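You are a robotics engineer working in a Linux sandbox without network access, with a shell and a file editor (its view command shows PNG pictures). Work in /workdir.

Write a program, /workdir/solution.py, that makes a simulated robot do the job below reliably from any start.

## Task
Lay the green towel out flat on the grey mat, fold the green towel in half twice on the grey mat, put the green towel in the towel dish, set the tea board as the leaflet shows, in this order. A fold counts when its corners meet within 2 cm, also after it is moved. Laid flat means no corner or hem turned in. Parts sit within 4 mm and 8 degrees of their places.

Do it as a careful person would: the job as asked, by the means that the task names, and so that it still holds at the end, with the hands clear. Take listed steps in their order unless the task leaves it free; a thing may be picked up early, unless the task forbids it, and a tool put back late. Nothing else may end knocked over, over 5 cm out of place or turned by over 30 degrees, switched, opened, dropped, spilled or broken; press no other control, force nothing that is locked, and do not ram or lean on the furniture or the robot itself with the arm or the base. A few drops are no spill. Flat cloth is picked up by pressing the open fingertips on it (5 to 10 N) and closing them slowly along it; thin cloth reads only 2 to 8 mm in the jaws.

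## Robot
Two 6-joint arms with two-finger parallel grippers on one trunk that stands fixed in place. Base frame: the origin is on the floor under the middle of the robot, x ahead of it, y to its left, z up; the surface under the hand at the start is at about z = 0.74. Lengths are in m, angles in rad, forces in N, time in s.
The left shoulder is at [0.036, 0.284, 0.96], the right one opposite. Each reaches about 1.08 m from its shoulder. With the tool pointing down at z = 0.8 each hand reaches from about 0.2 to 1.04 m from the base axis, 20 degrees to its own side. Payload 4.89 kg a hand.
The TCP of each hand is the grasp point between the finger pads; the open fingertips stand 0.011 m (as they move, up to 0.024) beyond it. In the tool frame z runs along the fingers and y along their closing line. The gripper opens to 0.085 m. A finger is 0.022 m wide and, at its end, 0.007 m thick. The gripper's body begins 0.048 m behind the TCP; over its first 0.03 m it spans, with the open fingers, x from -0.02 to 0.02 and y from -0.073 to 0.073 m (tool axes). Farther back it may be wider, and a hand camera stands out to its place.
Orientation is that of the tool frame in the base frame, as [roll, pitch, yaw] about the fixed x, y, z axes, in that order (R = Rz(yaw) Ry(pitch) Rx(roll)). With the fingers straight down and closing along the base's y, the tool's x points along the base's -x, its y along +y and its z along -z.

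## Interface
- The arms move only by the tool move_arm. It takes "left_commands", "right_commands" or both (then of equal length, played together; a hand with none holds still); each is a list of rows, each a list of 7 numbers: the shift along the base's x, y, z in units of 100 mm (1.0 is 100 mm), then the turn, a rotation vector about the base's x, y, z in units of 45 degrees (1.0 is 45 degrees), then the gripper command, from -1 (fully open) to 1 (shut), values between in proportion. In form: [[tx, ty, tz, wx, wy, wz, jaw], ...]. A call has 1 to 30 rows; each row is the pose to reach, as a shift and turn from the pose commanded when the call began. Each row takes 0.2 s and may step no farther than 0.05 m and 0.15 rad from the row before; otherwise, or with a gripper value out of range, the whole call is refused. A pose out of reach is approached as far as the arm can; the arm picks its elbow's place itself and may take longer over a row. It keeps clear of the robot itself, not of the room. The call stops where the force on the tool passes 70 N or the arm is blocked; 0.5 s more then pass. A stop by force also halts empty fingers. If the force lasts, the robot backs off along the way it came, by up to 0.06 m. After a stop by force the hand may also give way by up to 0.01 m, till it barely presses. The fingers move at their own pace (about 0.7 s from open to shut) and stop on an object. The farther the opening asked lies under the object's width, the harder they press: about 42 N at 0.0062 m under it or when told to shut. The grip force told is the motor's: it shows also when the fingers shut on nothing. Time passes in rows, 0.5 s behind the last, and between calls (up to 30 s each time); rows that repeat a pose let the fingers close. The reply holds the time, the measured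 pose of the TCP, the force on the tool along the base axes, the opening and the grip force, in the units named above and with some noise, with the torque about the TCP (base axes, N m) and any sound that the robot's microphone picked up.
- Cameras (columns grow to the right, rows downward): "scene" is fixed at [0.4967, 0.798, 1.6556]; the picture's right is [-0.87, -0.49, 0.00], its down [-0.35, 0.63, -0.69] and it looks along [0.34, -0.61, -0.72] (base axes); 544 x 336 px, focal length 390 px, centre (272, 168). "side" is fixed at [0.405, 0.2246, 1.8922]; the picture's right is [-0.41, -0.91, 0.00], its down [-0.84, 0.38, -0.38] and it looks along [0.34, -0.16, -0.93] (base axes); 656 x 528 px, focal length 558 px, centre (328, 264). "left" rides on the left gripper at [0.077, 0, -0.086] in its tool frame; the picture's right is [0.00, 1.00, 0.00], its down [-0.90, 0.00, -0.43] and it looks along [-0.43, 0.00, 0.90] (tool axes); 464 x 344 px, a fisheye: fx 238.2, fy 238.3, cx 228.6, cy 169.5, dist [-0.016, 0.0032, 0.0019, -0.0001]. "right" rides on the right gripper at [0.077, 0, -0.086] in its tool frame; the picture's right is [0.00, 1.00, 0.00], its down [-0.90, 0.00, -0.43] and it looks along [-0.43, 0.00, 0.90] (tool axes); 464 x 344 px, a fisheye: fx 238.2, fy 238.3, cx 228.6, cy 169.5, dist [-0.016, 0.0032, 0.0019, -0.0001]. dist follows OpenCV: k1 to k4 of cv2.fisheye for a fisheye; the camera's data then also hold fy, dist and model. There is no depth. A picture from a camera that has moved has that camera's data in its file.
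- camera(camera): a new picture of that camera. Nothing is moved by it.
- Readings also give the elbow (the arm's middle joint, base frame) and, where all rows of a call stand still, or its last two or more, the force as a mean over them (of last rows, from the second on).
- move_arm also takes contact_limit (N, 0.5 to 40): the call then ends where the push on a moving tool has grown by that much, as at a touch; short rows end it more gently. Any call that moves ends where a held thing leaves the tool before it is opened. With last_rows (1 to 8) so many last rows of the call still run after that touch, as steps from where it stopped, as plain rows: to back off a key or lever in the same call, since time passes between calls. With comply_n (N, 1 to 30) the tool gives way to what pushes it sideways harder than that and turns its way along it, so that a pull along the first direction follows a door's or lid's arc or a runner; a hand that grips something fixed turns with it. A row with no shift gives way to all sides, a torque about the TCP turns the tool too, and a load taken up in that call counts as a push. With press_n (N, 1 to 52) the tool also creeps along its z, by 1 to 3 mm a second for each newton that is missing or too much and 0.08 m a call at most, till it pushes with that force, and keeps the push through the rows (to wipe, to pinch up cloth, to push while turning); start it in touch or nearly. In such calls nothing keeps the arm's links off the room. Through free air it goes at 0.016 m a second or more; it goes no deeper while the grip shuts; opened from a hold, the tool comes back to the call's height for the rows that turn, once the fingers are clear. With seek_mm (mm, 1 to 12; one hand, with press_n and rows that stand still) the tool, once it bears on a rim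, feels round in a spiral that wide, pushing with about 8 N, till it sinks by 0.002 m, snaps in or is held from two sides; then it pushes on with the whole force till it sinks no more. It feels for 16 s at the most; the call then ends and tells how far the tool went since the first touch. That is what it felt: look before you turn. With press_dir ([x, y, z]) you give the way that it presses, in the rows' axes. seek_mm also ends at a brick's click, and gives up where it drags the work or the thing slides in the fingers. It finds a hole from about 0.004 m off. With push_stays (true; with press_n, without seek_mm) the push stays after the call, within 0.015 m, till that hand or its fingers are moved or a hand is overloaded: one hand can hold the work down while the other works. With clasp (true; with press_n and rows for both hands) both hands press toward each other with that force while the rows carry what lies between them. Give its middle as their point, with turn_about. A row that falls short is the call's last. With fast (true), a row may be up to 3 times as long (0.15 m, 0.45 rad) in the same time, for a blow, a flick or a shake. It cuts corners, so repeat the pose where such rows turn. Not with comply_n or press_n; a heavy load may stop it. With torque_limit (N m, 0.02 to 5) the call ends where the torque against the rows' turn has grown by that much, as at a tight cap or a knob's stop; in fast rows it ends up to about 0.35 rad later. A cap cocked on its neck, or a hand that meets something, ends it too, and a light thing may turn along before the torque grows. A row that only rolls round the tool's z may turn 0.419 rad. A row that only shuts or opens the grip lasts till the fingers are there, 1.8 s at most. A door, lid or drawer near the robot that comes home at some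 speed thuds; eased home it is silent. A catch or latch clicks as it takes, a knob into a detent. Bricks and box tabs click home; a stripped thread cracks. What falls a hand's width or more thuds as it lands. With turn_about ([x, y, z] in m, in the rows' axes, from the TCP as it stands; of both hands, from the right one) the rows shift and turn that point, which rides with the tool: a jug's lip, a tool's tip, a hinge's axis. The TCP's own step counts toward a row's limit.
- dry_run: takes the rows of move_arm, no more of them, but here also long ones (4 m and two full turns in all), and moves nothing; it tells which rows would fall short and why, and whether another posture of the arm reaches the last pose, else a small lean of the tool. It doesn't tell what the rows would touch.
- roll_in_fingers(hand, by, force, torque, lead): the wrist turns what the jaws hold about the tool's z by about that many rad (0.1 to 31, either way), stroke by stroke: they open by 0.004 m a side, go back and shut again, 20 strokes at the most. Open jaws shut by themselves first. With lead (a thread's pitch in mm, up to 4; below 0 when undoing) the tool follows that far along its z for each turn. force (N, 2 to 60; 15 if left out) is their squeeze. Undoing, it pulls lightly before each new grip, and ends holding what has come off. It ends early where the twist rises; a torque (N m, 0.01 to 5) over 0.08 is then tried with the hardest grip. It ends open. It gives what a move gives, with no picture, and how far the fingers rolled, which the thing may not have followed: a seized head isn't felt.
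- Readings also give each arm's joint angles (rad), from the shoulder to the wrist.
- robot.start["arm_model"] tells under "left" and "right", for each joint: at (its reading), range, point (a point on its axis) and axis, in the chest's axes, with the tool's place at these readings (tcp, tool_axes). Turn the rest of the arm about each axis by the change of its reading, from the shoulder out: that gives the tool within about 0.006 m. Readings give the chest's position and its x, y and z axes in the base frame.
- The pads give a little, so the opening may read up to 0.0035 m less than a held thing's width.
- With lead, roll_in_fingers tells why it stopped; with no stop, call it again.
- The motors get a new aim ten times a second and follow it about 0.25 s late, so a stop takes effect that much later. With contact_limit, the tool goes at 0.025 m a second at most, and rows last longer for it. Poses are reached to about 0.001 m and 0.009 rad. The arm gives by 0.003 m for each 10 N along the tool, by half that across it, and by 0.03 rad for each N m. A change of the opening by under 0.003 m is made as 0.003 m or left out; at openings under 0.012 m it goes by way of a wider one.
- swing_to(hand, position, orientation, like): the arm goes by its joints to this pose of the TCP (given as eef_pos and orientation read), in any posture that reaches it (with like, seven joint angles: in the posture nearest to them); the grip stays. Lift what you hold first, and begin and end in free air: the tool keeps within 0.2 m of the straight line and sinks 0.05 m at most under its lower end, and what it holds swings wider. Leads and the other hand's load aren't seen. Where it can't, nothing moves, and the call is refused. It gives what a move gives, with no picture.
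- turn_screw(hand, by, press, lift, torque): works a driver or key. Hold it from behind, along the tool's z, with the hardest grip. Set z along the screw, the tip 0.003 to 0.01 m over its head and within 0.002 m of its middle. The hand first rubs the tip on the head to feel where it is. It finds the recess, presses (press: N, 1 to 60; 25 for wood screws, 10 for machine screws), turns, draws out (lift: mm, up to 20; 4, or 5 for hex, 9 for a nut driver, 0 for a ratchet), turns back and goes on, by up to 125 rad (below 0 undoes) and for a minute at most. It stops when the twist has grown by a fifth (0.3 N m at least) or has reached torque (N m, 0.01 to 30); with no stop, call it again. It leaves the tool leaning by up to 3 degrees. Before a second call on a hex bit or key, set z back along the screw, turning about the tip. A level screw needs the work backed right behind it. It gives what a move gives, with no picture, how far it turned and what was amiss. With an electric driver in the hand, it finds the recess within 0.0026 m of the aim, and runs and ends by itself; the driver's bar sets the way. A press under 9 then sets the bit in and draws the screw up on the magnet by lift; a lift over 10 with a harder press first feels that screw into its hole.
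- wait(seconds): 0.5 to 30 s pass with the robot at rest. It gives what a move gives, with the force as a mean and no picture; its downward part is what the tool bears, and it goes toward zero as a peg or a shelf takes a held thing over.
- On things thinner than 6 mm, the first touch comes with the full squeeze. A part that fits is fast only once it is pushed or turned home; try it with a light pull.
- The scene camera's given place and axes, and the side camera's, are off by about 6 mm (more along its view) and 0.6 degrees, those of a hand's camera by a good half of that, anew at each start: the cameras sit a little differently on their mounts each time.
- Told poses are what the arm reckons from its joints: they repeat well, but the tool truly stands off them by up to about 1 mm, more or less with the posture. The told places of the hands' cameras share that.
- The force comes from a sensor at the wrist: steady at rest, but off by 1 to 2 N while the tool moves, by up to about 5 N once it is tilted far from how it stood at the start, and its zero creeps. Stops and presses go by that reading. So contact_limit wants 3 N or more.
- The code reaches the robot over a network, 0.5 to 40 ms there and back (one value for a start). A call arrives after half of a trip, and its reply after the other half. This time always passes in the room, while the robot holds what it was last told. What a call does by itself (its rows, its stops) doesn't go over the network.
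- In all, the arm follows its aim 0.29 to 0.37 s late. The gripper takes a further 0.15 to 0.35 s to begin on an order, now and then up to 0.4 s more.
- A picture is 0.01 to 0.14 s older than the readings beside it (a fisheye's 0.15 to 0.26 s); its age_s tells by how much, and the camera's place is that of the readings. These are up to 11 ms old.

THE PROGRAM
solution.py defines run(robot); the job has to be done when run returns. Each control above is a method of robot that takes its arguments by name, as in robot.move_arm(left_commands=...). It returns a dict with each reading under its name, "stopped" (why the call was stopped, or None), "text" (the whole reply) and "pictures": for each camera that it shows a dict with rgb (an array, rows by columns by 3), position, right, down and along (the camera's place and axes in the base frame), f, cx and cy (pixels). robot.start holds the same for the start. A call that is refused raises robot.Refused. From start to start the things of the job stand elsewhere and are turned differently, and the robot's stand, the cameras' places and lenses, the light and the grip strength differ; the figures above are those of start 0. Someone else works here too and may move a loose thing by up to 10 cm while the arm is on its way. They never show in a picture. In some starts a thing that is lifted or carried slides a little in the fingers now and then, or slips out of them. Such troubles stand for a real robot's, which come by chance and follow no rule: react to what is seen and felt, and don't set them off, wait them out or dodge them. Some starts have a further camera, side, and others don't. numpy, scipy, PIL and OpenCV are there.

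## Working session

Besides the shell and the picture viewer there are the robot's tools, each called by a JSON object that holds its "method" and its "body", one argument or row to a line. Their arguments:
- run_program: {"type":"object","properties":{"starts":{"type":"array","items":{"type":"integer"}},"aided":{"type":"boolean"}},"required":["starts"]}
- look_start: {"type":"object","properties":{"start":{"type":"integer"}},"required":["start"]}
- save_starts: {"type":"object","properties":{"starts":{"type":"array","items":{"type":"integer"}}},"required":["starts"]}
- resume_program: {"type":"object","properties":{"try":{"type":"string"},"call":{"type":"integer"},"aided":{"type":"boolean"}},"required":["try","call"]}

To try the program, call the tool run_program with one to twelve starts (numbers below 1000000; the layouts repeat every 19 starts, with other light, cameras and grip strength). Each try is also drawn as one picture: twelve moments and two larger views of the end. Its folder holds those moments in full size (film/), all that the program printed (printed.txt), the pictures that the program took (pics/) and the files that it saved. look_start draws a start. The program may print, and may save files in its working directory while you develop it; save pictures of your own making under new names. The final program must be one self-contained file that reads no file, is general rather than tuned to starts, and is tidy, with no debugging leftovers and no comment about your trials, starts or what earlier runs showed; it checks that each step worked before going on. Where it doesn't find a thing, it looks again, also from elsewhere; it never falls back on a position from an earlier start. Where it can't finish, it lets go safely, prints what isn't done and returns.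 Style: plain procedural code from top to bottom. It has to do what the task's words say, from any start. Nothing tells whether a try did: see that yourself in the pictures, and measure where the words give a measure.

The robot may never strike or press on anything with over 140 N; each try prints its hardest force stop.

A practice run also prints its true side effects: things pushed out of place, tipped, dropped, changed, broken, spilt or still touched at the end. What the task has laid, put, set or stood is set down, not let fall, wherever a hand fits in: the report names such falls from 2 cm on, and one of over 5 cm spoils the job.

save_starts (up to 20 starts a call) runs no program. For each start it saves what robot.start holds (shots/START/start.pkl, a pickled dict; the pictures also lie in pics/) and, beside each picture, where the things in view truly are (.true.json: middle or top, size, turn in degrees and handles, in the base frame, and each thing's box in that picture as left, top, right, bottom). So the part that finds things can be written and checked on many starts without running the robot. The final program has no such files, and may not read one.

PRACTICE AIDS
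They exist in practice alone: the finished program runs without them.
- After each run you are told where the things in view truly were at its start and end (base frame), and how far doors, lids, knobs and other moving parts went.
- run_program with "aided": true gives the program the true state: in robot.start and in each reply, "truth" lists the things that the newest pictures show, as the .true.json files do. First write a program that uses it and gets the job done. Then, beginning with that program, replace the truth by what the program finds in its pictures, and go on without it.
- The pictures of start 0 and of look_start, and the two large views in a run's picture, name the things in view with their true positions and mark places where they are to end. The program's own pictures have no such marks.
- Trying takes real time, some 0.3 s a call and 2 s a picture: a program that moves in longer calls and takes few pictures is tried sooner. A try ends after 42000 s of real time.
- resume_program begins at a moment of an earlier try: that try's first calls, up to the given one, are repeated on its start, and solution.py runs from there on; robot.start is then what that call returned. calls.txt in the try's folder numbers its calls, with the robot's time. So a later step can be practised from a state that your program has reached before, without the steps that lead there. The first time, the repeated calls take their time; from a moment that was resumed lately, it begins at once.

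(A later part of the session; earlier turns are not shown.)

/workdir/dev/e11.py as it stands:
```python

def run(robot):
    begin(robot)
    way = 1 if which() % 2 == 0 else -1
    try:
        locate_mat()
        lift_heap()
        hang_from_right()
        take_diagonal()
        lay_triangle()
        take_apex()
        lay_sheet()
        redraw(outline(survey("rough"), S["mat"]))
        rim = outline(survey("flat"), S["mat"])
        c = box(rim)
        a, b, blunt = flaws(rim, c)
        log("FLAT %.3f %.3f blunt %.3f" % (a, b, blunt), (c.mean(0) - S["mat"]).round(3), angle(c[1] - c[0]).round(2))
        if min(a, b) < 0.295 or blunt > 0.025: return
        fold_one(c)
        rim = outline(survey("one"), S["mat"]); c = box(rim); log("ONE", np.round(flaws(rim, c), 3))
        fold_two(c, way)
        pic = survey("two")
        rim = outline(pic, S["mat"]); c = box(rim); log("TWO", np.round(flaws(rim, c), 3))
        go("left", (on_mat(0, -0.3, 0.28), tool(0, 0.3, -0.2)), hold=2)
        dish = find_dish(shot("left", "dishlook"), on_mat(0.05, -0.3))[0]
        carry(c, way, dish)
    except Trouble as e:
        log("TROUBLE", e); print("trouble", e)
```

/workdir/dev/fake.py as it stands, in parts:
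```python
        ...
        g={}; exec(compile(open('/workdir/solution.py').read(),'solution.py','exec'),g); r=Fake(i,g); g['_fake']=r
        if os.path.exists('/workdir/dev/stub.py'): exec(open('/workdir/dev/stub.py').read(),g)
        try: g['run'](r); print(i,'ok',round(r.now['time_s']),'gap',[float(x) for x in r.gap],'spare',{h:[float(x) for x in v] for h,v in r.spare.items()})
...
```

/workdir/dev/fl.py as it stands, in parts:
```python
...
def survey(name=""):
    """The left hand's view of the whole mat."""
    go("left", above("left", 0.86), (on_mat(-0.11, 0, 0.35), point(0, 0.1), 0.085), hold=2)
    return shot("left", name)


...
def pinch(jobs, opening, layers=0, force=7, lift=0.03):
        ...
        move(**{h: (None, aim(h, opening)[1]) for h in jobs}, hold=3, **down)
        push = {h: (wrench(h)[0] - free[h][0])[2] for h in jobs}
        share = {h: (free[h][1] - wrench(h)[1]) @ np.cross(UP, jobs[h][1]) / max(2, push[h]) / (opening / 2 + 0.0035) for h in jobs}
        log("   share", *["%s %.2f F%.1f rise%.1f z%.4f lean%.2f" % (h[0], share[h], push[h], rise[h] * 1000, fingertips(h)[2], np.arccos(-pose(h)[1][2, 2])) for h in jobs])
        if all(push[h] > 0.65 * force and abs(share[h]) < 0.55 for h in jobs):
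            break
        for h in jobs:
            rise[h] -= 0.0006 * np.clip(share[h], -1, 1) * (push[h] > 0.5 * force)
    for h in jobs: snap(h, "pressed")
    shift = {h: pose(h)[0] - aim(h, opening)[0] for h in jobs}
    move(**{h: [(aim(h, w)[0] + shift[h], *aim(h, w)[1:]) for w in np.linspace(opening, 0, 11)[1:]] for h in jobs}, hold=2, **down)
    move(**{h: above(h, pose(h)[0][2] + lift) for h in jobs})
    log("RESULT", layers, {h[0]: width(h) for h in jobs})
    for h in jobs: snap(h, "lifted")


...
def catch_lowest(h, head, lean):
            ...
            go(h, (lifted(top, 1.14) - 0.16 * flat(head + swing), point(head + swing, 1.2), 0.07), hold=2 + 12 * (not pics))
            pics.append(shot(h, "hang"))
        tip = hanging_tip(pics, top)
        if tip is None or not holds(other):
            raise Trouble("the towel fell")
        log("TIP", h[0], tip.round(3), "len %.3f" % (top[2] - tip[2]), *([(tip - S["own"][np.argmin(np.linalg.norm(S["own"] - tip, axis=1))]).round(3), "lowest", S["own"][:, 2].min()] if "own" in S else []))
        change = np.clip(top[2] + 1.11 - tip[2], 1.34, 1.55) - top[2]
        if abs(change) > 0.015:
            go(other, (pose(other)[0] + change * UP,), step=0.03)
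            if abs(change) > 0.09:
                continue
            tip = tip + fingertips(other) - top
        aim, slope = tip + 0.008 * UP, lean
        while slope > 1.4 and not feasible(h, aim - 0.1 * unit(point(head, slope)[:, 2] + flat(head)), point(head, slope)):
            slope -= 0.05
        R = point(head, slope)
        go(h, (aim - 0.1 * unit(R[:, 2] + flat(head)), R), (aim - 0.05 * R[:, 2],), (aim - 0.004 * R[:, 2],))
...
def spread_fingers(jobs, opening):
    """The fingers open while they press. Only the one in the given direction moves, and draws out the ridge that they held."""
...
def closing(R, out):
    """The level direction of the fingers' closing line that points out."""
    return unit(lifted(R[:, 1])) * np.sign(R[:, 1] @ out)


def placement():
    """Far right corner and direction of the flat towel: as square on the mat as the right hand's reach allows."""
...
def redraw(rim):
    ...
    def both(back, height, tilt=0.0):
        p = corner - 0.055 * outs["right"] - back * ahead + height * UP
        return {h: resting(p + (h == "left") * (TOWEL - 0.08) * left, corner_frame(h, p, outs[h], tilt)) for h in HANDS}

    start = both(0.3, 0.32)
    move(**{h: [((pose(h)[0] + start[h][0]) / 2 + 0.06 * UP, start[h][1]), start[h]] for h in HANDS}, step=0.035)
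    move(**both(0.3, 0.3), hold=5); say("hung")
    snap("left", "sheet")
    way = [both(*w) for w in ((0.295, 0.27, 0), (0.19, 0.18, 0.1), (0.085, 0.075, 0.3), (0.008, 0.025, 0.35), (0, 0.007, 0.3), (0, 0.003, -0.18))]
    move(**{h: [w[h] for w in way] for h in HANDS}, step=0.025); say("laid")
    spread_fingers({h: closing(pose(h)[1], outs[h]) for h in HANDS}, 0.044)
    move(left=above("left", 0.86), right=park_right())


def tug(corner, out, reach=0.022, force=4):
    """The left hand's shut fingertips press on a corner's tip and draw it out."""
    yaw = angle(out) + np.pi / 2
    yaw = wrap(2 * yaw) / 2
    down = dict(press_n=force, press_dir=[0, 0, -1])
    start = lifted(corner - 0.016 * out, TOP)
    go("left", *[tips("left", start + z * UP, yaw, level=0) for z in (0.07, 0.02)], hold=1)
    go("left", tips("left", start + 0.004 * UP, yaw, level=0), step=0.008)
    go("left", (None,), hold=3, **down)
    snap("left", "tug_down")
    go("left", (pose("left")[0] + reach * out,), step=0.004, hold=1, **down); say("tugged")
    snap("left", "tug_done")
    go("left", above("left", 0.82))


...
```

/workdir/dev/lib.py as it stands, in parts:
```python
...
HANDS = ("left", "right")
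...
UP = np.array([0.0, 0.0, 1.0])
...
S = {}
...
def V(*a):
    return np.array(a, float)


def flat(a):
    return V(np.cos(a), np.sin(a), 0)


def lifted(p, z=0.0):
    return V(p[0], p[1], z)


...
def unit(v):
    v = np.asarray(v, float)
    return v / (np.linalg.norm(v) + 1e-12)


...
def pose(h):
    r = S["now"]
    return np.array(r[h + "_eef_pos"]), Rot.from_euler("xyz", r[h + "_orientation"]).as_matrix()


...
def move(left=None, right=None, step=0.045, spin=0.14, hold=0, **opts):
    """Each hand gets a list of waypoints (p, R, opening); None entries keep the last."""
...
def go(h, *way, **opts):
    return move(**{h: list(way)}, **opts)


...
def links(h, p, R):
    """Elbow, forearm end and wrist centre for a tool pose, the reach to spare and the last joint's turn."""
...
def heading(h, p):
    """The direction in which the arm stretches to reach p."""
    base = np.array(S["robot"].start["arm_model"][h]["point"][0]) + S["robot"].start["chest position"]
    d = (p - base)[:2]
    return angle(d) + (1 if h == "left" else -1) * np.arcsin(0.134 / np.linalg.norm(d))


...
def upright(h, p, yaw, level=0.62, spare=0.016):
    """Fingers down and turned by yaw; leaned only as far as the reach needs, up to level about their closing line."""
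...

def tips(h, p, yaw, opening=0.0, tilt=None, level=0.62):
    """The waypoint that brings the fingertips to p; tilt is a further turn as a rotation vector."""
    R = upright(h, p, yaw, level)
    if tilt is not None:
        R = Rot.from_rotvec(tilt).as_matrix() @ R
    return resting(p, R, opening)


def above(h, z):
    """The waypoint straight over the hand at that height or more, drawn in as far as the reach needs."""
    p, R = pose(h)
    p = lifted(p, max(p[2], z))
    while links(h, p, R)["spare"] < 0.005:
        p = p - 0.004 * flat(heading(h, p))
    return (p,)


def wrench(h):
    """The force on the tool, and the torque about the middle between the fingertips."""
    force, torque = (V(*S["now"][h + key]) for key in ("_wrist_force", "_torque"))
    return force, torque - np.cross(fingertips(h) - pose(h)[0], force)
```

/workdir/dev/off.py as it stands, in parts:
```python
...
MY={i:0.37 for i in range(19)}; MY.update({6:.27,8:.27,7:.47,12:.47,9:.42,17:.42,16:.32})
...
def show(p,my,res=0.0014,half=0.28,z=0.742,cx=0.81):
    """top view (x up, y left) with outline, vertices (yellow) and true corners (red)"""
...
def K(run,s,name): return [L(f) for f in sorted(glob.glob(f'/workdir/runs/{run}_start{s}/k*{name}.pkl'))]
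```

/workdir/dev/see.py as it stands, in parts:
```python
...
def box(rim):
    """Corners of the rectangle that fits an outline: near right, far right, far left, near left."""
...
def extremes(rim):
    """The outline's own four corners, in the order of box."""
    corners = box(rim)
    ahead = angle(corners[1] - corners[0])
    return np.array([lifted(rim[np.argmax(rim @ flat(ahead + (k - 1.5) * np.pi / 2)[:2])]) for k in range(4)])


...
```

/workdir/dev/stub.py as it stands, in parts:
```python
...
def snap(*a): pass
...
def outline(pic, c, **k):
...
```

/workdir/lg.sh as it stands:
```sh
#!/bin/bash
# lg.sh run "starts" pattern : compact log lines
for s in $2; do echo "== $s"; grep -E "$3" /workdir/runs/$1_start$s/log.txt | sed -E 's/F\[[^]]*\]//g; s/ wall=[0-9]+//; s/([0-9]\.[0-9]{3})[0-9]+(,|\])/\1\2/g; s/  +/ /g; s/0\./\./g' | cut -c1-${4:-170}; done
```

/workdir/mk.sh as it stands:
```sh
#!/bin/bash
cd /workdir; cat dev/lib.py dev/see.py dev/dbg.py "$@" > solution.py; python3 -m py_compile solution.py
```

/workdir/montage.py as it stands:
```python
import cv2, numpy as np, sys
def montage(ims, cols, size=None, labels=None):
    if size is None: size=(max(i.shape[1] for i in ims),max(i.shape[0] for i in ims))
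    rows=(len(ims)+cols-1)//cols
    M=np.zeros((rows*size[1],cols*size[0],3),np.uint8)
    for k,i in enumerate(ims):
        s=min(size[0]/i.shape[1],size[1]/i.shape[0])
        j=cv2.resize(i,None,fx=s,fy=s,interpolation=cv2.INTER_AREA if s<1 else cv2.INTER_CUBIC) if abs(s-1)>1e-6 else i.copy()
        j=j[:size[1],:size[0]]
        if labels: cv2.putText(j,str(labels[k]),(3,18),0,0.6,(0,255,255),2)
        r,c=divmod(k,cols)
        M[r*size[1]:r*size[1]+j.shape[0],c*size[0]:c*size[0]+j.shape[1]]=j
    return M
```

{"method": "resume_program", "body": {
  "try": "030_start3",
  "call": 94,
  "aided": true
}}

```text
start 3: the program ran to its end; ended at 231 s after 20 calls; force stops 0; side effects: none; picture: runs/031_start3/film.png
truly, at the start (base frame, m): green towel middle [0.945, -0.203, 0.764], its own corners [[0.981, -0.145, 0.762], [1.006, -0.266, 0.741], [0.917, -0.206, 0.796], [0.934, -0.113, 0.741]], 25% lying open; grey mat top [0.81, 0.37, 0.741], turned -90.0 degrees; towel dish top [0.885, 0.027, 0.744], turned -90.0 degrees; tea board middle [0.668, 0.039, 0.75], turned -86.0 degrees; clay teapot middle [0.71, -0.15, 0.766], turned -102.0 degrees; tea strainer middle [0.72, -0.275, 0.759], turned 125.0 degrees; teapot lid middle [0.804, -0.28, 0.756], turned -96.0 degrees; tasting cup middle [0.625, -0.101, 0.757], turned -92.0 degrees; tasting cup middle [0.619, -0.171, 0.757], turned -87.0 degrees; tasting cup middle [0.635, -0.269, 0.757], turned -79.0 degrees; leaflet middle [0.57, -0.447, 0.873], turned 0.0 degrees; brown sugar jar middle [0.605, -0.605, 0.807], turned 0.0 degrees; towel dish middle [0.885, 0.027, 0.75], turned -90.0 degrees; syrup stand middle [0.77, -0.65, 0.764], turned 0.0 degrees; honey jar middle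 [0.935, -0.605, 0.807], turned 0.0 degrees; pump collar middle [0.495, -0.63, 0.755], turned 0.0 degrees
truly, at the end (base frame, m): green towel middle [0.782, 0.331, 0.742], its own corners [[0.935, 0.491, 0.742], [0.62, 0.477, 0.746], [0.63, 0.169, 0.742], [0.943, 0.178, 0.749]], 100% lying open; grey mat top [0.81, 0.37, 0.741], turned -90.0 degrees; towel dish top [0.885, 0.027, 0.744], turned -90.0 degrees; tea board middle [0.668, 0.039, 0.75], turned -86.0 degrees; clay teapot middle [0.71, -0.15, 0.766], turned -102.0 degrees; tea strainer middle [0.72, -0.275, 0.759], turned 125.0 degrees; teapot lid middle [0.804, -0.28, 0.756], turned -96.0 degrees; tasting cup middle [0.625, -0.101, 0.757], turned -92.0 degrees; tasting cup middle [0.619, -0.171, 0.757], turned -87.0 degrees; tasting cup middle [0.635, -0.269, 0.757], turned -79.0 degrees; towel dish middle [0.885, 0.027, 0.75], turned -90.0 degrees
```

```bash
cd /workdir; cat runs/031_start3/log.txt | cut -c1-170; cat > /tmp/a.py <<'E'
exec(open('/workdir/dev/off.py').read())
ims=[show(p,.33,res=0.001,half=0.2,cx=0.78) for p in K('031',3,'flat')]
cv2.imwrite('v/a.png',np.hstack([i[:400,:400] for i in ims]))
E
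rm -f v/a.png; python3 /tmp/a.py
```

```text
   towel flat open 0.97 own [[0.914, 0.482, 0.742], [0.609, 0.473, 0.746], [0.627, 0.16, 0.742], [0.922, 0.179, 0.746]] top 0.756 spread 0.431 k1
   towel tug_down open 0.98 own [[0.92, 0.487, 0.742], [0.609, 0.473, 0.746], [0.627, 0.16, 0.742], [0.922, 0.179, 0.746]] top 0.756 spread 0.439 k2
tugged t=213.9 wall=207  | l [0.9131, 0.4898, 0.7663] F[-2.9, -3.1, 4.7] w=0.0 | r [0.5402, 0.0088, 0.9586] F[-2.4, 1.3, 0.0] w=0.0428
   towel tug_done open 0.98 own [[0.933, 0.502, 0.742], [0.619, 0.477, 0.747], [0.63, 0.17, 0.742], [0.93, 0.187, 0.747]] top 0.753 spread 0.449 k3
   towel flat open 0.97 own [[0.932, 0.499, 0.742], [0.619, 0.477, 0.747], [0.63, 0.17, 0.742], [0.93, 0.187, 0.747]] top 0.753 spread 0.447 k4
FLAT [0.306 0.307 0.006] [-0.032 -0.035  0.   ] 0.04
   towel tug_down open 0.97 own [[0.932, 0.499, 0.742], [0.619, 0.477, 0.747], [0.63, 0.17, 0.742], [0.929, 0.188, 0.748]] top 0.751 spread 0.447 k5
tugged t=226.3 wall=239  | l [0.9338, 0.1839, 0.7661] F[-3.6, 2.9, 5.6] w=0.0 | r [0.5402, 0.009, 0.9587] F[-2.7, 1.0, 0.0] w=0.0428
   towel tug_done open 1.0 own [[0.935, 0.491, 0.742], [0.62, 0.477, 0.746], [0.63, 0.169, 0.742], [0.946, 0.175, 0.743]] top 0.747 spread 0.444 k6
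   towel flat open 1.0 own [[0.935, 0.491, 0.742], [0.62, 0.477, 0.746], [0.63, 0.169, 0.742], [0.943, 0.178, 0.749]] top 0.749 spread 0.444 k7
FLAT [0.311 0.312 0.006] [-0.029 -0.038  0.   ] 0.03
```

View /workdir/v/a.png

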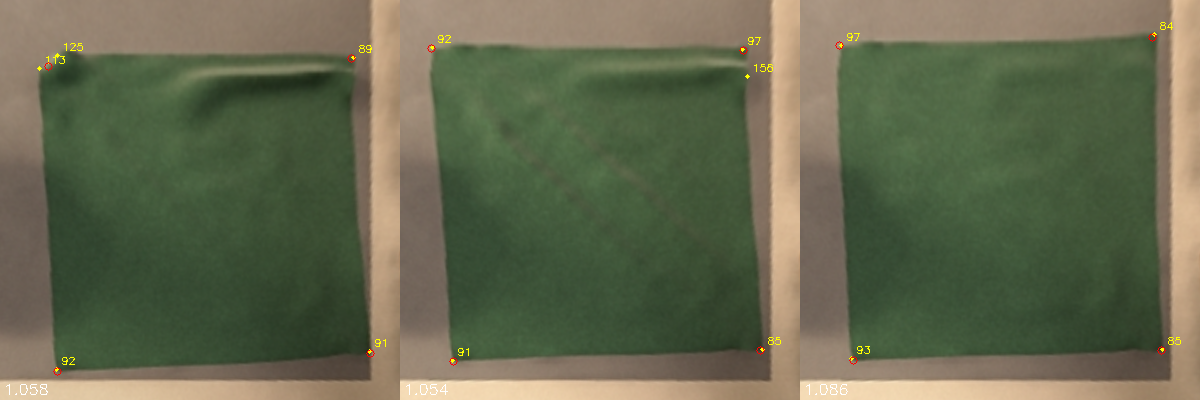

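```bash
cd /workdir
python3 - <<'E'
s=open('dev/fl.py').read()
s=s.replace('''(0.008, 0.025, 0.35), (0, 0.007, 0.3), (0, 0.003, -0.18))]''','''(0.012, 0.03, 0.3), (0, 0.022, 0.3))]''')
s=s.replace('''    spread_fingers({h: closing(pose(h)[1], outs[h]) for h in HANDS}, 0.044)
''','''    move(**{h: (pose(h)[0] + 0.02 * closing(pose(h)[1], outs[h]), None, 0.06) for h in HANDS}, step=0.005, hold=3)
''')
s=s.replace('''def tug(corner, out, reach=0.022, force=4):''','''def smooth():
    """Draws out the two far corners."""
    rim = outline(survey("laid"), S["mat"])
    corners, tops = box(rim), extremes(rim)
    ahead = unit(corners[1] - corners[0])
    for k in (2, 1):
        tug(tops[k], unit(unit(corners[k] - corners.mean(0)) + 0.5 * ahead))
        if k == 2:
            tops = extremes(outline(survey("laid"), S["mat"]))


def tug(corner, out, reach=0.02, force=4):''')
s=s.replace('''    snap("left", "tug_down")
''','').replace('''    snap("left", "tug_done")
''','')
s=s.replace('''tips("left", start + z * UP, yaw, level=0)''','''tips("left", start + z * UP, yaw, level=0, spare=0.035)''').replace('''tips("left", start + 0.004 * UP, yaw, level=0)''','''tips("left", start + 0.004 * UP, yaw, level=0, spare=0.035)''')
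s=s.replace('''            go(other, (pose(other)[0] + change * UP,), step=0.03)''','''            go(other, at_height(other, pose(other)[0][2] + change), step=0.03)''')
s=s.replace('''    for h in jobs: snap(h, "pressed")
''','').replace('''    for h in jobs: snap(h, "lifted")
''','''    if layers: snap("left", "lifted")
''')
open('dev/fl.py','w').write(s)
s=open('dev/lib.py').read()
s=s.replace('''def tips(h, p, yaw, opening=0.0, tilt=None, level=0.62):''','''def tips(h, p, yaw, opening=0.0, tilt=None, level=0.62, spare=0.016):''').replace("R = upright(h, p, yaw, level)","R = upright(h, p, yaw, level, spare)")
a=s.index("def above("); b=s.index("def wrench")
s=s[:a]+'''def at_height(h, z):
    """The waypoint straight over or under the hand at that height, drawn in as far as the reach needs."""
    p, R = pose(h)
    p = lifted(p, z)
    while links(h, p, R)["spare"] < 0.005:
        p = p - 0.004 * flat(heading(h, p))
    return (p,)


def above(h, z):
    return at_height(h, max(pose(h)[0][2], z))


'''+s[b:]
open('dev/lib.py','w').write(s)
s=open('dev/e11.py').read()
s=s.replace('''        rim = outline(survey("flat")''','''        smooth()
        rim = outline(survey("flat")''')
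open('dev/e11.py','w').write(s)
s=open('dev/stub.py').read()
s=s.replace('''    else:
        x0''','''    elif pic in ("laid","flat"):
        A,u=placement(); A=A[:2]; u=u[:2]; l=V(-u[1],u[0]); P=[A-.31*u,A,A+.31*l,A+.31*l-.31*u]
    else:
        x0''')
open('dev/stub.py','w').write(s)
E
./mk.sh dev/fl.py dev/e11.py; python3 dev/fake.py 0 1 6 7 9 16
```

```text
0 ok 323 gap [0.031, 41.0, 4.0, 2.0] spare {'left': [0.007, 104.0], 'right': [0.006, 20.0]}
1 ok 319 gap [0.031, 41.0, 4.0, 2.0] spare {'left': [0.007, 145.0], 'right': [0.008, 9.0]}
6 ok 324 gap [0.01, 41.0, 4.0, 2.0] spare {'left': [0.004, 146.0], 'right': [0.015, 117.0]}
7 ok 318 gap [0.053, 41.0, 4.0, 2.0] spare {'left': [0.009, 98.0], 'right': [0.002, 10.0]}
9 ok 318 gap [0.042, 41.0, 4.0, 2.0] spare {'left': [0.006, 146.0], 'right': [0.006, 9.0]}
16 ok 324 gap [0.021, 41.0, 4.0, 2.0] spare {'left': [0.007, 104.0], 'right': [0.007, 9.0]}
```

{"method": "run_program", "body": {
  "starts": [19,20,21,22,23,24,25,26,27,28,31,35],
  "aided": true
}}

```text
start 19: the program ran to its end; ended at 231 s after 107 calls; force stops 0; side effects: none; picture: runs/032_start19/film.png
truly, at the start (base frame, m): green towel middle [0.973, -0.197, 0.758], its own corners [[0.983, -0.15, 0.741], [1.053, -0.249, 0.766], [0.984, -0.303, 0.741], [0.864, -0.089, 0.741]], 32% lying open; grey mat top [0.81, 0.37, 0.741], turned -90.0 degrees; towel dish top [0.885, 0.027, 0.744], turned -90.0 degrees; tea board middle [0.643, 0.024, 0.75], turned 92.0 degrees; clay teapot middle [0.761, -0.162, 0.766], turned -94.0 degrees; tea strainer middle [0.716, -0.289, 0.759], turned -172.0 degrees; teapot lid middle [0.779, -0.257, 0.756], turned -94.0 degrees; tasting cup middle [0.653, -0.111, 0.757],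 turned 87.0 degrees; tasting cup middle [0.642, -0.185, 0.757], turned -84.0 degrees; tasting cup middle [0.64, -0.26, 0.757], turned -64.0 degrees; leaflet middle [0.57, -0.447, 0.873], turned 0.0 degrees; brown sugar jar middle [0.605, -0.605, 0.807], turned 0.0 degrees; pump collar middle [0.495, -0.63, 0.755], turned 0.0 degrees; syrup stand middle [0.77, -0.65, 0.764], turned 0.0 degrees
truly, at the end (base frame, m): green towel middle [0.774, 0.336, 0.743], its own corners [[0.888, 0.187, 0.742], [0.926, 0.481, 0.744], [0.617, 0.491, 0.745], [0.62, 0.177, 0.742]], 96% lying open; grey mat top [0.81, 0.37, 0.741], turned -90.0 degrees; towel dish top [0.885, 0.027, 0.744], turned -90.0 degrees; tea board middle [0.643, 0.024, 0.75], turned 92.0 degrees; clay teapot middle [0.761, -0.162, 0.766], turned -94.0 degrees; tea strainer middle [0.716, -0.289, 0.759], turned -172.0 degrees; teapot lid middle [0.779, -0.257, 0.756], turned -94.0 degrees; tasting cup middle [0.653, -0.111, 0.757], turned 87.0 degrees; tasting cup middle [0.642, -0.185, 0.757], turned -84.0 degrees; tasting cup middle [0.64, -0.26, 0.757], turned -64.0 degrees; towel dish middle [0.885, 0.027, 0.75], turned -90.0 degrees

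start 20: the simulator could not run this start; take another

start 21: the program ran to its end; ended at 178 s after 81 calls; force stops 0; side effects: tea cloth is still touched; picture: runs/032_start21/film.png
truly, at the start (base frame, m): green towel middle [0.919, -0.218, 0.76], its own corners [[0.963, -0.148, 0.741], [0.989, -0.276, 0.741], [0.889, -0.207, 0.781], [0.885, -0.114, 0.741]], 26% lying open; grey mat top [0.81, 0.37, 0.741], turned -90.0 degrees; towel dish top [0.885, 0.027, 0.744], turned -90.0 degrees; tea board middle [0.671, 0.03, 0.75], turned -100.0 degrees; clay teapot middle [0.712, -0.158, 0.766], turned -95.0 degrees; tea strainer middle [0.71, -0.261, 0.759], turned -91.0 degrees; teapot lid middle [0.784, -0.267, 0.756], turned -69.0 degrees; tasting cup middle [0.636, -0.12, 0.757], turned -82.0 degrees; tasting cup middle [0.63, -0.193, 0.757], turned 175.0 degrees; tasting cup middle [0.616, -0.28, 0.757], turned -101.0 degrees; leaflet middle [0.57, -0.447, 0.873], turned 0.0 degrees; brown sugar jar middle [0.605, -0.605, 0.807], turned 0.0 degrees
truly, at the end (base frame, m): green towel middle [0.664, 0.304, 0.753], its own corners [[0.808, 0.45, 0.742], [0.775, 0.201, 0.843], [0.557, 0.132, 0.702], [0.569, 0.444, 0.671]], 72% lying open; grey mat top [0.81, 0.37, 0.741], turned -90.0 degrees; towel dish top [0.885, 0.027, 0.744], turned -90.0 degrees; tea board middle [0.671, 0.03, 0.75], turned -100.0 degrees; clay teapot middle [0.712, -0.158, 0.766], turned -95.0 degrees; tea strainer middle [0.71, -0.261, 0.759], turned -91.0 degrees; teapot lid middle [0.784, -0.267, 0.756], turned -69.0 degrees; tasting cup middle [0.636, -0.12, 0.757], turned -82.0 degrees; tasting cup middle [0.63, -0.193, 0.757],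 turned 175.0 degrees; tasting cup middle [0.616, -0.28, 0.757], turned -101.0 degrees; red staff t-shirt middle [0.787, 0.693, 0.786], its own corners (two of the hem, then the upper outer ends) [[0.829, 0.792, 0.742], [0.811, 0.76, 0.741], [0.747, 0.79, 0.77], [0.761, 0.79, 0.744]], the middle of its top edge [0.765, 0.635, 0.818], 12% lying open; towel dish middle [0.885, 0.027, 0.75], turned -90.0 degrees; leaflet middle [1.15, -0.012, 0.873], turned -86.0 degrees
trouble stopped in row 13 (left hand): the held thing left the tool; the commanded pose is now the measured one

start 22: the program ran to its end; ended at 172 s after 75 calls; force stops 0; side effects: tea cloth is still touched; picture: runs/032_start22/film.png
truly, at the start (base frame, m): green towel middle [0.945, -0.203, 0.764], its own corners [[0.981, -0.145, 0.762], [1.006, -0.266, 0.741], [0.917, -0.206, 0.796], [0.934, -0.113, 0.741]], 25% lying open; grey mat top [0.81, 0.37, 0.741], turned -90.0 degrees; towel dish top [0.885, 0.027, 0.744], turned -90.0 degrees; tea board middle [0.668, 0.039, 0.75], turned -86.0 degrees; clay teapot middle [0.71, -0.15, 0.766], turned -102.0 degrees; tea strainer middle [0.72, -0.275, 0.759], turned 125.0 degrees; teapot lid middle [0.804, -0.28, 0.756], turned -96.0 degrees; tasting cup middle [0.625, -0.101, 0.757], turned -92.0 degrees; tasting cup middle [0.619, -0.171, 0.757], turned -87.0 degrees; tasting cup middle [0.635, -0.269, 0.757], turned -79.0 degrees; leaflet middle [0.57, -0.447, 0.873], turned 0.0 degrees; brown sugar jar middle [0.605, -0.605, 0.807], turned 0.0 degrees
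truly, at the end (base frame, m): green towel middle [0.763, 0.356, 0.745], its own corners [[0.918, 0.504, 0.745], [0.61, 0.514, 0.744], [0.602, 0.202, 0.747], [0.88, 0.22, 0.748]], 96% lying open; grey mat top [0.81, 0.37, 0.741], turned -90.0 degrees; towel dish top [0.885, 0.027, 0.744], turned -90.0 degrees; tea board middle [0.668, 0.039, 0.75], turned -86.0 degrees; clay teapot middle [0.71, -0.15, 0.766], turned -102.0 degrees; tea strainer middle [0.72, -0.275, 0.759], turned 125.0 degrees; teapot lid middle [0.804, -0.28, 0.756], turned -96.0 degrees; tasting cup middle [0.625, -0.101, 0.757], turned -92.0 degrees; tasting cup middle [0.619, -0.171, 0.757], turned -87.0 degrees; tasting cup middle [0.635, -0.269, 0.757], turned -79.0 degrees; towel dish middle [0.885, 0.027, 0.75], turned -90.0 degrees; red staff t-shirt middle [0.787, 0.693, 0.786], its own corners (two of the hem, then the upper outer ends) [[0.829, 0.792, 0.742], [0.811, 0.76, 0.741], [0.747, 0.79, 0.77], [0.761, 0.79, 0.744]], the middle of its top edge [0.765, 0.635, 0.818], 12% lying open; leaflet middle [1.149, -0.102, 0.873], turned -88.0 degrees
trouble stopped in row 1 (left hand): the held thing left the tool; the commanded pose is now the measured one

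start 23: the program ran to its end; ended at 173 s after 75 calls; force stops 0; side effects: tea cloth is still touched; picture: runs/032_start23/film.png
truly, at the start (base frame, m): green towel middle [0.939, -0.208, 0.761], its own corners [[0.978, -0.146, 0.741], [1.016, -0.274, 0.741], [0.872, -0.194, 0.767], [0.874, -0.117, 0.741]], 26% lying open; grey mat top [0.81, 0.37, 0.741], turned -90.0 degrees; towel dish top [0.885, 0.027, 0.744], turned -90.0 degrees; tea board middle [0.676, 0.118, 0.751], turned -179.0 degrees; clay teapot middle [0.705, -0.164, 0.766], turned -89.0 degrees; tea strainer middle [0.696, -0.267, 0.759], turned -53.0 degrees; teapot lid middle [0.778, -0.276, 0.756], turned -174.0 degrees; tasting cup middle [0.666, -0.066, 0.757], turned -114.0 degrees; tasting cup middle [0.618, -0.192, 0.757], turned -73.0 degrees; tasting cup middle [0.617, -0.295, 0.757], turned -126.0 degrees; leaflet middle [0.57, -0.447, 0.873], turned 0.0 degrees; towel dish middle [0.885, 0.027, 0.75], turned -90.0 degrees
truly, at the end (base frame, m): green towel middle [0.739, 0.375, 0.746], its own corners [[0.9, 0.515, 0.744], [0.657, 0.53, 0.747], [0.607, 0.232, 0.776], [0.837, 0.227, 0.754]], 85% lying open; grey mat top [0.81, 0.37, 0.741], turned -90.0 degrees; towel dish top [0.885, 0.027, 0.744], turned -90.0 degrees; tea board middle [0.676, 0.118, 0.751], turned -179.0 degrees; clay teapot middle [0.705, -0.164, 0.766], turned -89.0 degrees; tea strainer middle [0.696, -0.267, 0.759], turned -53.0 degrees; teapot lid middle [0.778, -0.276, 0.756], turned -174.0 degrees; tasting cup middle [0.666, -0.066, 0.757], turned -114.0 degrees; tasting cup middle [0.618, -0.192, 0.757], turned -73.0 degrees; tasting cup middle [0.617, -0.295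, 0.757], turned -126.0 degrees; red staff t-shirt middle [0.786, 0.693, 0.786], its own corners (two of the hem, then the upper outer ends) [[0.829, 0.792, 0.742], [0.811, 0.76, 0.741], [0.747, 0.79, 0.77], [0.761, 0.79, 0.744]], the middle of its top edge [0.765, 0.635, 0.818], 12% lying open; towel dish middle [0.885, 0.027, 0.75], turned -90.0 degrees; leaflet middle [1.196, -0.021, 0.873], turned -92.0 degrees
trouble stopped in row 1 (left hand): the held thing left the tool; the commanded pose is now the measured one

start 24: the program ran to its end; ended at 276 s after 119 calls; force stops 0; side effects: tea cloth is still touched; picture: runs/032_start24/film.png
truly, at the start (base frame, m): green towel middle [0.935, -0.214, 0.759], its own corners [[0.974, -0.144, 0.741], [0.998, -0.277, 0.741], [0.902, -0.192, 0.776], [0.895, -0.11, 0.741]], 26% lying open; grey mat top [0.81, 0.37, 0.741], turned -90.0 degrees; towel dish top [0.885, 0.027, 0.744], turned -90.0 degrees; tea board middle [0.676, 0.031, 0.75], turned -82.0 degrees; clay teapot middle [0.726, -0.144, 0.766], turned 94.0 degrees; tea strainer middle [0.732, -0.299, 0.759], turned 3.0 degrees; teapot lid middle [0.779, -0.237, 0.756], turned -95.0 degrees; tasting cup middle [0.651, -0.119, 0.757], turned -86.0 degrees; tasting cup middle [0.622, -0.186, 0.757], turned -79.0 degrees; tasting cup middle [0.648, -0.269, 0.757], turned -10.0 degrees; leaflet middle [0.57, -0.447, 0.873], turned 0.0 degrees; brown sugar jar middle [0.605, -0.605, 0.807], turned 0.0 degrees
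truly, at the end (base frame, m): green towel middle [0.705, 0.303, 0.745], its own corners [[0.614, 0.457, 0.742], [0.646, 0.453, 0.748], [0.665, 0.144, 0.75], [0.633, 0.14, 0.741]], 52% lying open; grey mat top [0.81, 0.37, 0.741], turned -90.0 degrees; towel dish top [0.885, 0.027, 0.744], turned -90.0 degrees; tea board middle [0.678, 0.045, 0.75], turned -82.0 degrees; clay teapot middle [0.726, -0.144, 0.766], turned 94.0 degrees; tea strainer middle [0.732, -0.299, 0.759], turned 3.0 degrees; teapot lid middle [0.779, -0.237, 0.756], turned -95.0 degrees; tasting cup middle [0.651, -0.119, 0.757], turned -86.0 degrees; tasting cup middle [0.622, -0.186, 0.757], turned -79.0 degrees; tasting cup middle [0.648, -0.269, 0.757], turned -10.0 degrees; towel dish middle [0.885, 0.027, 0.75], turned -90.0 degrees
trouble the towel's end could not be pinched

start 25: the program ran to its end; ended at 220 s after 99 calls; force stops 0; side effects: none; picture: runs/032_start25/film.png
truly, at the start (base frame, m): green towel middle [0.919, -0.318, 0.76], its own corners [[0.963, -0.247, 0.741], [0.989, -0.376, 0.741], [0.889, -0.307, 0.781], [0.885, -0.214, 0.741]], 26% lying open; grey mat top [0.81, 0.27, 0.741], turned -90.0 degrees; towel dish top [0.885, -0.073, 0.744], turned -90.0 degrees; tea board middle [0.666, -0.048, 0.75], turned -106.0 degrees; clay teapot middle [0.742, -0.265, 0.766], turned -26.0 degrees; tea strainer middle [0.716, -0.382, 0.759], turned -162.0 degrees; teapot lid middle [0.785, -0.356, 0.756], turned -94.0 degrees; tasting cup middle [0.634, -0.205, 0.757], turned -9.0 degrees; tasting cup middle [0.625, -0.331, 0.757], turned -89.0 degrees; tasting cup middle [0.627, -0.394, 0.757], turned -4.0 degrees; leaflet middle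 [0.57, -0.546, 0.873], turned 0.0 degrees; brown sugar jar middle [0.605, -0.705, 0.807], turned 0.0 degrees; towel dish middle [0.885, -0.073, 0.75], turned -90.0 degrees; pump collar middle [0.495, -0.73, 0.755], turned 0.0 degrees
truly, at the end (base frame, m): green towel middle [0.762, 0.167, 0.754], its own corners [[0.7, 0.172, 0.743], [0.682, 0.251, 0.77], [0.685, 0.039, 0.753], [0.959, 0.14, 0.742]], 45% lying open; grey mat top [0.81, 0.27, 0.741], turned -90.0 degrees; towel dish top [0.885, -0.073, 0.744], turned -90.0 degrees; tea board middle [0.666, -0.048, 0.75], turned -106.0 degrees; clay teapot middle [0.742, -0.265, 0.766], turned -26.0 degrees; tea strainer middle [0.716, -0.382, 0.759], turned -162.0 degrees; teapot lid middle [0.785, -0.356, 0.756], turned -94.0 degrees; tasting cup middle [0.634, -0.205, 0.757], turned -9.0 degrees; tasting cup middle [0.625, -0.331, 0.757], turned -89.0 degrees; tasting cup middle [0.627, -0.394, 0.757], turned -4.0 degrees; towel dish middle [0.885, -0.073, 0.75], turned -90.0 degrees

start 26: the program ran to its end; ended at 305 s after 137 calls; force stops 0; side effects: none; picture: runs/032_start26/film.png
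truly, at the start (base frame, m): green towel middle [0.939, -0.115, 0.761], its own corners [[0.97, -0.043, 0.741], [1.022, -0.169, 0.741], [0.902, -0.136, 0.789], [0.889, -0.007, 0.741]], 31% lying open; grey mat top [0.81, 0.47, 0.741], turned -90.0 degrees; towel dish top [0.885, 0.127, 0.744], turned -90.0 degrees; tea board middle [0.656, 0.155, 0.75], turned -98.0 degrees; clay teapot middle [0.738, -0.051, 0.766], turned -70.0 degrees; tea strainer middle [0.709, -0.165, 0.759], turned -95.0 degrees; teapot lid middle [0.771, -0.174, 0.756], turned -93.0 degrees; tasting cup middle [0.645, 0.01, 0.757], turned -102.0 degrees; tasting cup middle [0.617, -0.105, 0.757], turned 25.0 degrees; tasting cup middle [0.64, -0.188, 0.757], turned 108.0 degrees; leaflet middle [0.57, -0.347, 0.873], turned 0.0 degrees
truly, at the end (base frame, m): green towel middle [0.701, 0.552, 0.747], its own corners [[0.604, 0.613, 0.742], [0.631, 0.627, 0.742], [0.644, 0.623, 0.745], [0.642, 0.631, 0.75]], 27% lying open; grey mat top [0.81, 0.47, 0.741], turned -90.0 degrees; towel dish top [0.885, 0.127, 0.744], turned -90.0 degrees; tea board middle [0.656, 0.155, 0.75], turned -98.0 degrees; clay teapot middle [0.738, -0.051, 0.766], turned -70.0 degrees; tea strainer middle [0.709, -0.165, 0.759], turned -95.0 degrees; teapot lid middle [0.771, -0.174, 0.756], turned -93.0 degrees; tasting cup middle [0.645, 0.01, 0.757], turned -102.0 degrees; tasting cup middle [0.617, -0.105, 0.757], turned 25.0 degrees; tasting cup middle [0.64, -0.188, 0.757], turned 108.0 degrees; red staff t-shirt middle [0.787, 0.793, 0.786], its own corners (two of the hem, then the upper outer ends) [[0.829, 0.892, 0.742], [0.811, 0.86, 0.741], [0.747, 0.89, 0.77], [0.761, 0.89, 0.744]], the middle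 of its top edge [0.765, 0.735, 0.818], 12% lying open; towel dish middle [0.885, 0.127, 0.75], turned -90.0 degrees
trouble the folded towel could not be pinched

start 27: the program ran to its end; ended at 302 s after 142 calls; force stops 0; side effects: none; picture: runs/032_start27/film.png
truly, at the start (base frame, m): green towel middle [0.936, -0.315, 0.76], its own corners [[0.974, -0.25, 0.741], [1.013, -0.382, 0.741], [0.925, -0.318, 0.785], [0.909, -0.203, 0.742]], 25% lying open; grey mat top [0.81, 0.27, 0.741], turned -90.0 degrees; towel dish top [0.885, -0.073, 0.744], turned -90.0 degrees; tea board middle [0.652, -0.04, 0.75], turned 97.0 degrees; clay teapot middle [0.702, -0.227, 0.766], turned -98.0 degrees; tea strainer middle [0.684, -0.373, 0.759], turned -75.0 degrees; teapot lid middle [0.79, -0.361, 0.756], turned -102.0 degrees; tasting cup middle [0.613, -0.197, 0.757], turned 180.0 degrees; tasting cup middle [0.611, -0.284, 0.757], turned 61.0 degrees; tasting cup middle [0.617, -0.378, 0.757], turned -81.0 degrees; leaflet middle [0.57, -0.546, 0.873], turned 0.0 degrees; brown sugar jar middle [0.605, -0.705, 0.807], turned 0.0 degrees; towel dish middle [0.885, -0.073, 0.75], turned -90.0 degrees
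truly, at the end (base frame, m): green towel middle [0.901, -0.067, 0.749], its own corners [[0.813, -0.139, 0.745], [0.894, -0.06, 0.745], [0.849, -0.144, 0.745], [0.848, -0.148, 0.749]], 28% lying open; grey mat top [0.81, 0.27, 0.741], turned -90.0 degrees; towel dish top [0.885, -0.074, 0.744], turned -90.0 degrees; tea board middle [0.647, -0.063, 0.75], turned 92.0 degrees; clay teapot middle [0.702, -0.227, 0.766], turned -98.0 degrees; tea strainer middle [0.684, -0.373, 0.759], turned -75.0 degrees; teapot lid middle [0.79, -0.361, 0.756], turned -102.0 degrees; tasting cup middle [0.613, -0.197, 0.757], turned 180.0 degrees; tasting cup middle [0.611, -0.284, 0.757], turned 61.0 degrees; tasting cup middle [0.617, -0.378, 0.757], turned -81.0 degrees; towel dish middle [0.885, -0.074, 0.75], turned -90.0 degrees; leaflet middle [1.177, -0.18, 0.873], turned -97.0 degrees

start 28: the program ran to its end; ended at 165 s after 75 calls; force stops 0; side effects: tea cloth is still touched; picture: runs/032_start28/film.png
truly, at the start (base frame, m): green towel middle [0.942, -0.167, 0.76], its own corners [[0.982, -0.095, 0.741], [1.015, -0.229, 0.741], [0.896, -0.156, 0.774], [0.918, -0.053, 0.741]], 31% lying open; grey mat top [0.81, 0.42, 0.741], turned -90.0 degrees; towel dish top [0.885, 0.077, 0.744], turned -90.0 degrees; tea board middle [0.673, 0.078, 0.75], turned -86.0 degrees; clay teapot middle [0.71, -0.089, 0.766], turned -94.0 degrees; tea strainer middle [0.78, -0.117, 0.759], turned -93.0 degrees; teapot lid middle [0.772, -0.206, 0.756], turned -91.0 degrees; tasting cup middle [0.613, -0.057, 0.757], turned -89.0 degrees; tasting cup middle [0.621, -0.156, 0.757], turned -79.0 degrees; tasting cup middle [0.632, -0.249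, 0.757], turned -26.0 degrees; leaflet middle [0.57, -0.397, 0.873], turned 0.0 degrees; towel dish middle [0.885, 0.077, 0.75], turned -90.0 degrees; brown sugar jar middle [0.605, -0.555, 0.807], turned 0.0 degrees
truly, at the end (base frame, m): green towel middle [0.734, 0.399, 0.745], its own corners [[0.905, 0.535, 0.752], [0.836, 0.249, 0.757], [0.558, 0.262, 0.741], [0.593, 0.566, 0.741]], 96% lying open; grey mat top [0.81, 0.42, 0.741], turned -90.0 degrees; towel dish top [0.885, 0.077, 0.744], turned -90.0 degrees; tea board middle [0.673, 0.078, 0.75], turned -86.0 degrees; clay teapot middle [0.71, -0.089, 0.766], turned -94.0 degrees; tea strainer middle [0.78, -0.117, 0.759], turned -93.0 degrees; teapot lid middle [0.772, -0.206, 0.756], turned -91.0 degrees; tasting cup middle [0.613, -0.057, 0.757], turned -89.0 degrees; tasting cup middle [0.621, -0.156, 0.757], turned -79.0 degrees; tasting cup middle [0.632, -0.249, 0.757], turned -26.0 degrees; towel dish middle [0.885, 0.077, 0.75], turned -90.0 degrees; red staff t-shirt middle [0.787, 0.743, 0.786], its own corners (two of the hem, then the upper outer ends) [[0.829, 0.842, 0.742], [0.811, 0.81, 0.741], [0.747, 0.84, 0.77], [0.761, 0.84, 0.744]], the middle of its top edge [0.765, 0.685, 0.818], 12% lying open; leaflet middle [1.17, -0.008, 0.873], turned -83.0 degrees
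trouble stopped in row 1 (left hand): the held thing left the tool; the commanded pose is now the measured one

start 31: the program ran to its end; ended at 317 s after 139 calls; force stops 0; side effects: none; picture: runs/032_start31/film.png
truly, at the start (base frame, m): green towel middle [0.932, -0.106, 0.761], its own corners [[0.981, -0.043, 0.741], [1.011, -0.173, 0.743], [0.91, -0.126, 0.792], [0.903, 0.003, 0.742]], 30% lying open; grey mat top [0.81, 0.47, 0.741], turned -90.0 degrees; towel dish top [0.885, 0.127, 0.744], turned -90.0 degrees; tea board middle [0.666, 0.113, 0.75], turned -93.0 degrees; clay teapot middle [0.733, -0.051, 0.766], turned -96.0 degrees; tea strainer middle [0.716, -0.174, 0.759], turned 15.0 degrees; teapot lid middle [0.794, -0.188, 0.756], turned -88.0 degrees; tasting cup middle [0.625, -0.02, 0.757], turned 85.0 degrees; tasting cup middle [0.649, -0.096, 0.757], turned -89.0 degrees; tasting cup middle [0.629, -0.174, 0.757], turned -87.0 degrees; leaflet middle [0.57, -0.347, 0.873], turned 0.0 degrees; brown sugar jar middle [0.605, -0.505, 0.807], turned 0.0 degrees
truly, at the end (base frame, m): green towel middle [0.874, 0.181, 0.763], its own corners [[0.808, 0.069, 0.745], [0.834, 0.065, 0.745], [0.8, 0.239, 0.764], [0.823, 0.229, 0.768]], 26% lying open; grey mat top [0.81, 0.47, 0.741], turned -90.0 degrees; towel dish top [0.885, 0.127, 0.744], turned -90.0 degrees; tea board middle [0.666, 0.113, 0.75], turned -93.0 degrees; clay teapot middle [0.733, -0.051, 0.766], turned -96.0 degrees; tea strainer middle [0.716, -0.174, 0.759], turned 15.0 degrees; teapot lid middle [0.794, -0.188, 0.756], turned -88.0 degrees; tasting cup middle [0.625, -0.02, 0.757], turned 85.0 degrees; tasting cup middle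 [0.649, -0.096, 0.757], turned -89.0 degrees; tasting cup middle [0.629, -0.174, 0.757], turned -87.0 degrees; towel dish middle [0.885, 0.127, 0.75], turned -90.0 degrees; leaflet middle [1.202, 0.004, 0.873], turned -92.0 degrees

start 35: the program ran to its end; ended at 167 s after 76 calls; force stops 0; side effects: tea cloth is still touched; picture: runs/032_start35/film.png
truly, at the start (base frame, m): green towel middle [0.944, -0.289, 0.76], its own corners [[0.99, -0.205, 0.741], [1.004, -0.342, 0.744], [0.908, -0.291, 0.789], [0.9, -0.187, 0.741]], 29% lying open; grey mat top [0.81, 0.32, 0.741], turned -90.0 degrees; towel dish top [0.885, -0.023, 0.744], turned -90.0 degrees; tea board middle [0.688, 0.002, 0.75], turned -93.0 degrees; clay teapot middle [0.716, -0.183, 0.766], turned -94.0 degrees; tea strainer middle [0.699, -0.32, 0.759], turned -74.0 degrees; teapot lid middle [0.81, -0.329, 0.756], turned -80.0 degrees; tasting cup middle [0.637, -0.153, 0.757], turned -106.0 degrees; tasting cup middle [0.618, -0.231, 0.757], turned 135.0 degrees; tasting cup middle [0.626, -0.334, 0.757], turned -95.0 degrees; leaflet middle [0.57, -0.497, 0.873], turned 0.0 degrees; brown sugar jar middle [0.605, -0.655, 0.807], turned 0.0 degrees
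truly, at the end (base frame, m): green towel middle [0.772, 0.287, 0.748], its own corners [[0.895, 0.461, 0.742], [0.601, 0.415, 0.745], [0.635, 0.147, 0.744], [0.911, 0.171, 0.756]], 88% lying open; grey mat top [0.81, 0.32, 0.741], turned -90.0 degrees; towel dish top [0.885, -0.023, 0.744], turned -90.0 degrees; tea board middle [0.688, 0.002, 0.75], turned -93.0 degrees; clay teapot middle [0.716, -0.183, 0.766], turned -94.0 degrees; tea strainer middle [0.699, -0.32, 0.759], turned -74.0 degrees; teapot lid middle [0.81, -0.329, 0.756], turned -80.0 degrees; tasting cup middle [0.637, -0.153, 0.757], turned -106.0 degrees; tasting cup middle [0.618, -0.231, 0.757], turned 135.0 degrees; tasting cup middle [0.626, -0.334, 0.757], turned -95.0 degrees; towel dish middle [0.885, -0.023, 0.75], turned -90.0 degrees; red staff t-shirt middle [0.786, 0.643, 0.786], its own corners (two of the hem, then the upper outer ends) [[0.829, 0.742, 0.742], [0.811, 0.71, 0.741], [0.747, 0.74, 0.77], [0.761, 0.74, 0.744]], the middle of its top edge [0.765, 0.585, 0.818], 12% lying open; leaflet middle [1.162, -0.103, 0.873], turned -80.0 degrees
trouble stopped in row 19 (left hand): the held thing left the tool; the commanded pose is now the measured one
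```

```bash
cd /workdir; ./lg.sh 032 "19 21 22 23 24 25 26 27 28 31 35" "^(RESULT|FLAT|ONE|TWO|flicker|STOPPED|INFEASIBLE|hung|   corner)" 160 | sed -E 's/the held thing left the tool;//; s/\| [lr] \[[^]]*\]//g; s/stopped in //' | tr '\n' ';' | sed 's/==/\n==/g' | cut -c1-700
```

```text
== 19;RESULT 0 {'r': .0021};RESULT 0 {'l': .0023}; corner left [.921 .491 . ] 1.53 .67; corner right [.879 .176 . ] 1.56 -.93;RESULT 0 {'l': .002, 'r': .0021};hung t=19.9  w=.0021  w=.0021;FLAT .308 .310 blunt .030 [-.038 -.033 . ] .0;
== 21;RESULT 0 {'r': .002};RESULT 0 {'l': .0024}; corner left [.916 .506 . ] 1.52 .81; corner right [.891 .19 . ] 1.56 -.9;RESULT 0 {'l': .001, 'r': .0024};hung t=175.1  w=.0016  w=.0024;STOPPED t=178.2 row 13 (left hand):   w=.0004  w=.0024;
== 22;RESULT 0 {'r': .0023};RESULT 0 {'l': .0027}; corner left [.92 .514 . ] 1.57 .75; corner right [.905 .206 . ] 1.77 -.68;STOPPED t=172.3 row 1 (left hand):   w=.0  w=.0027;
== 23;RESULT 0 {'r': .0033};RESULT 0 {'l': .0022}; corner left [.902 .523 . ] 1.49 .7; corner right [.858 .212 . ] 1.59 -.93;STOPPED t=173.0 row 1 (left hand):   w=.0  w=.0022;
== 24;RESULT 0 {'r': .0027};RESULT 0 {'l': .0027}; corner left [.918 .502 . ] 1.56 .7; corner right [.874 .188 . ] 1.55 -.93;RESULT 0 {'l': .001, 'r': .0024};hung t=18.2  w=.0017  w=.0024;FLAT .297 .307 blunt .013 [-.04 -.063 . ] .1;RESULT 0 {'l': .002, 'r': .002};ONE [.168 .316 .016];RESULT 2 {'l': .0007};
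== 25;RESULT 0 {'r': .0025};RESULT 0 {'l': .0025}; corner left [.912 .415 . ] 1.51 .67; corner right [.847 .107 . ] 1.65 -1.02;flicker t=171.9 row 1 (left hand):   w=.0009  w=.0025;RESULT 0 {'l': .000, 'r': .0025};hung t=177.8  w=.0009  w=.0025;FLAT .343 .186 blunt .115 [-.042 -.136 . ] -.41;
== 26;RESULT 0 {'r': .0024};RESULT 0 {'l': .0024}; corner left [.914 .576 . ] 1.57 .46; corner right [.802 .278 . ] 1.59 -1.15;RESULT 0 {'l': .002, 'r': .0027};hung t=179.9  w=.0024  w=.0024;FLAT .300 .306 blunt .012 [-.013 -.002 . ] -.55;RESULT 0 {'l': .002, 'r': .0024};ONE [.169 .316 .024];RESULT 2 {'l': .0048};TWO [.174 .16 .018];RESULT 4 {'l': .0};
== 27;RESULT 0 {'r': .0035};RESULT 0 {'l': .0024}; corner left [.915 .417 . ] 1.54 .67; corner right [.871 .106 . ] 1.61 -.91;RESULT 0 {'l': .001, 'r': .0024};hung t=176.6  w=.0016  w=.0024;FLAT .302 .312 blunt .015 [-.005 -.018 . ] .05;RESULT 0 {'l': .002, 'r': .0016};ONE [.174 .32 .004];RESULT 2 {'l': .0035};TWO [.174 .16 .006];RESULT 4 {'l': .0049};
== 28;RESULT 0 {'r': .0024};RESULT 0 {'l': .0027}; corner left [.905 .541 . ] 1.65 .71; corner right [.857 .236 . ] 1.6 -.92;STOPPED t=164.5 row 1 (left hand):   w=.0  w=.0027;
== 31;RESULT 0 {'r': .0023};RESULT 0 {'l': .0027}; corner left [.921 .593 . ] 1.48 .49; corner right [.821 .291 . ] 1.59 -1.12;flicker t=166.8 row 5 (right hand):   w=.0195  w=.0199;RESULT 0 {'l': .002, 'r': .0023};hung t=181.8  w=.0023  w=.0023;FLAT .303 .309 blunt .017 [-.016 .002 . ] -.53;RESULT 0 {'l': .002, 'r': .0021};ONE [.169 .316 .011];RESULT 2 {'l': .0032};TWO [.174 .158 .015];RESULT 4 {'l': .0027};
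== 35;RESULT 0 {'r': .0024};RESULT 0 {'l': .0024}; corner left [.909 .471 . ] 1.52 .71; corner right [.873 .157 . ] 1.52 -.93;RESULT 0 {'l': .002, 'r': .0024};hung t=162.8  w=.0021  w=.0024;STOPPED t=167.3 row 19 (left hand):   w=.0  w=.0024;
```

```bash
cd /workdir; cat > /tmp/a.py <<'E'
exec(open('/workdir/dev/off.py').read())
rows=[]
for s in [19,24,26,27,31]:
    ps=K('032',s,'left_laid')[-2:-1]+K('032',s,'flat')+K('032',s,'one')+K('032',s,'two')
    r=[cv2.resize(show(p,MY[s%19]-0.02,res=0.0018,half=0.25,cx=0.79),(240,240)) for p in ps]
    rows.append(np.vstack(r+[r[0]*0]*(4-len(r))))
cv2.imwrite('v/a.png',np.hstack(rows))
E
rm -f v/a.png; python3 /tmp/a.py
```

```text
(no output)
```

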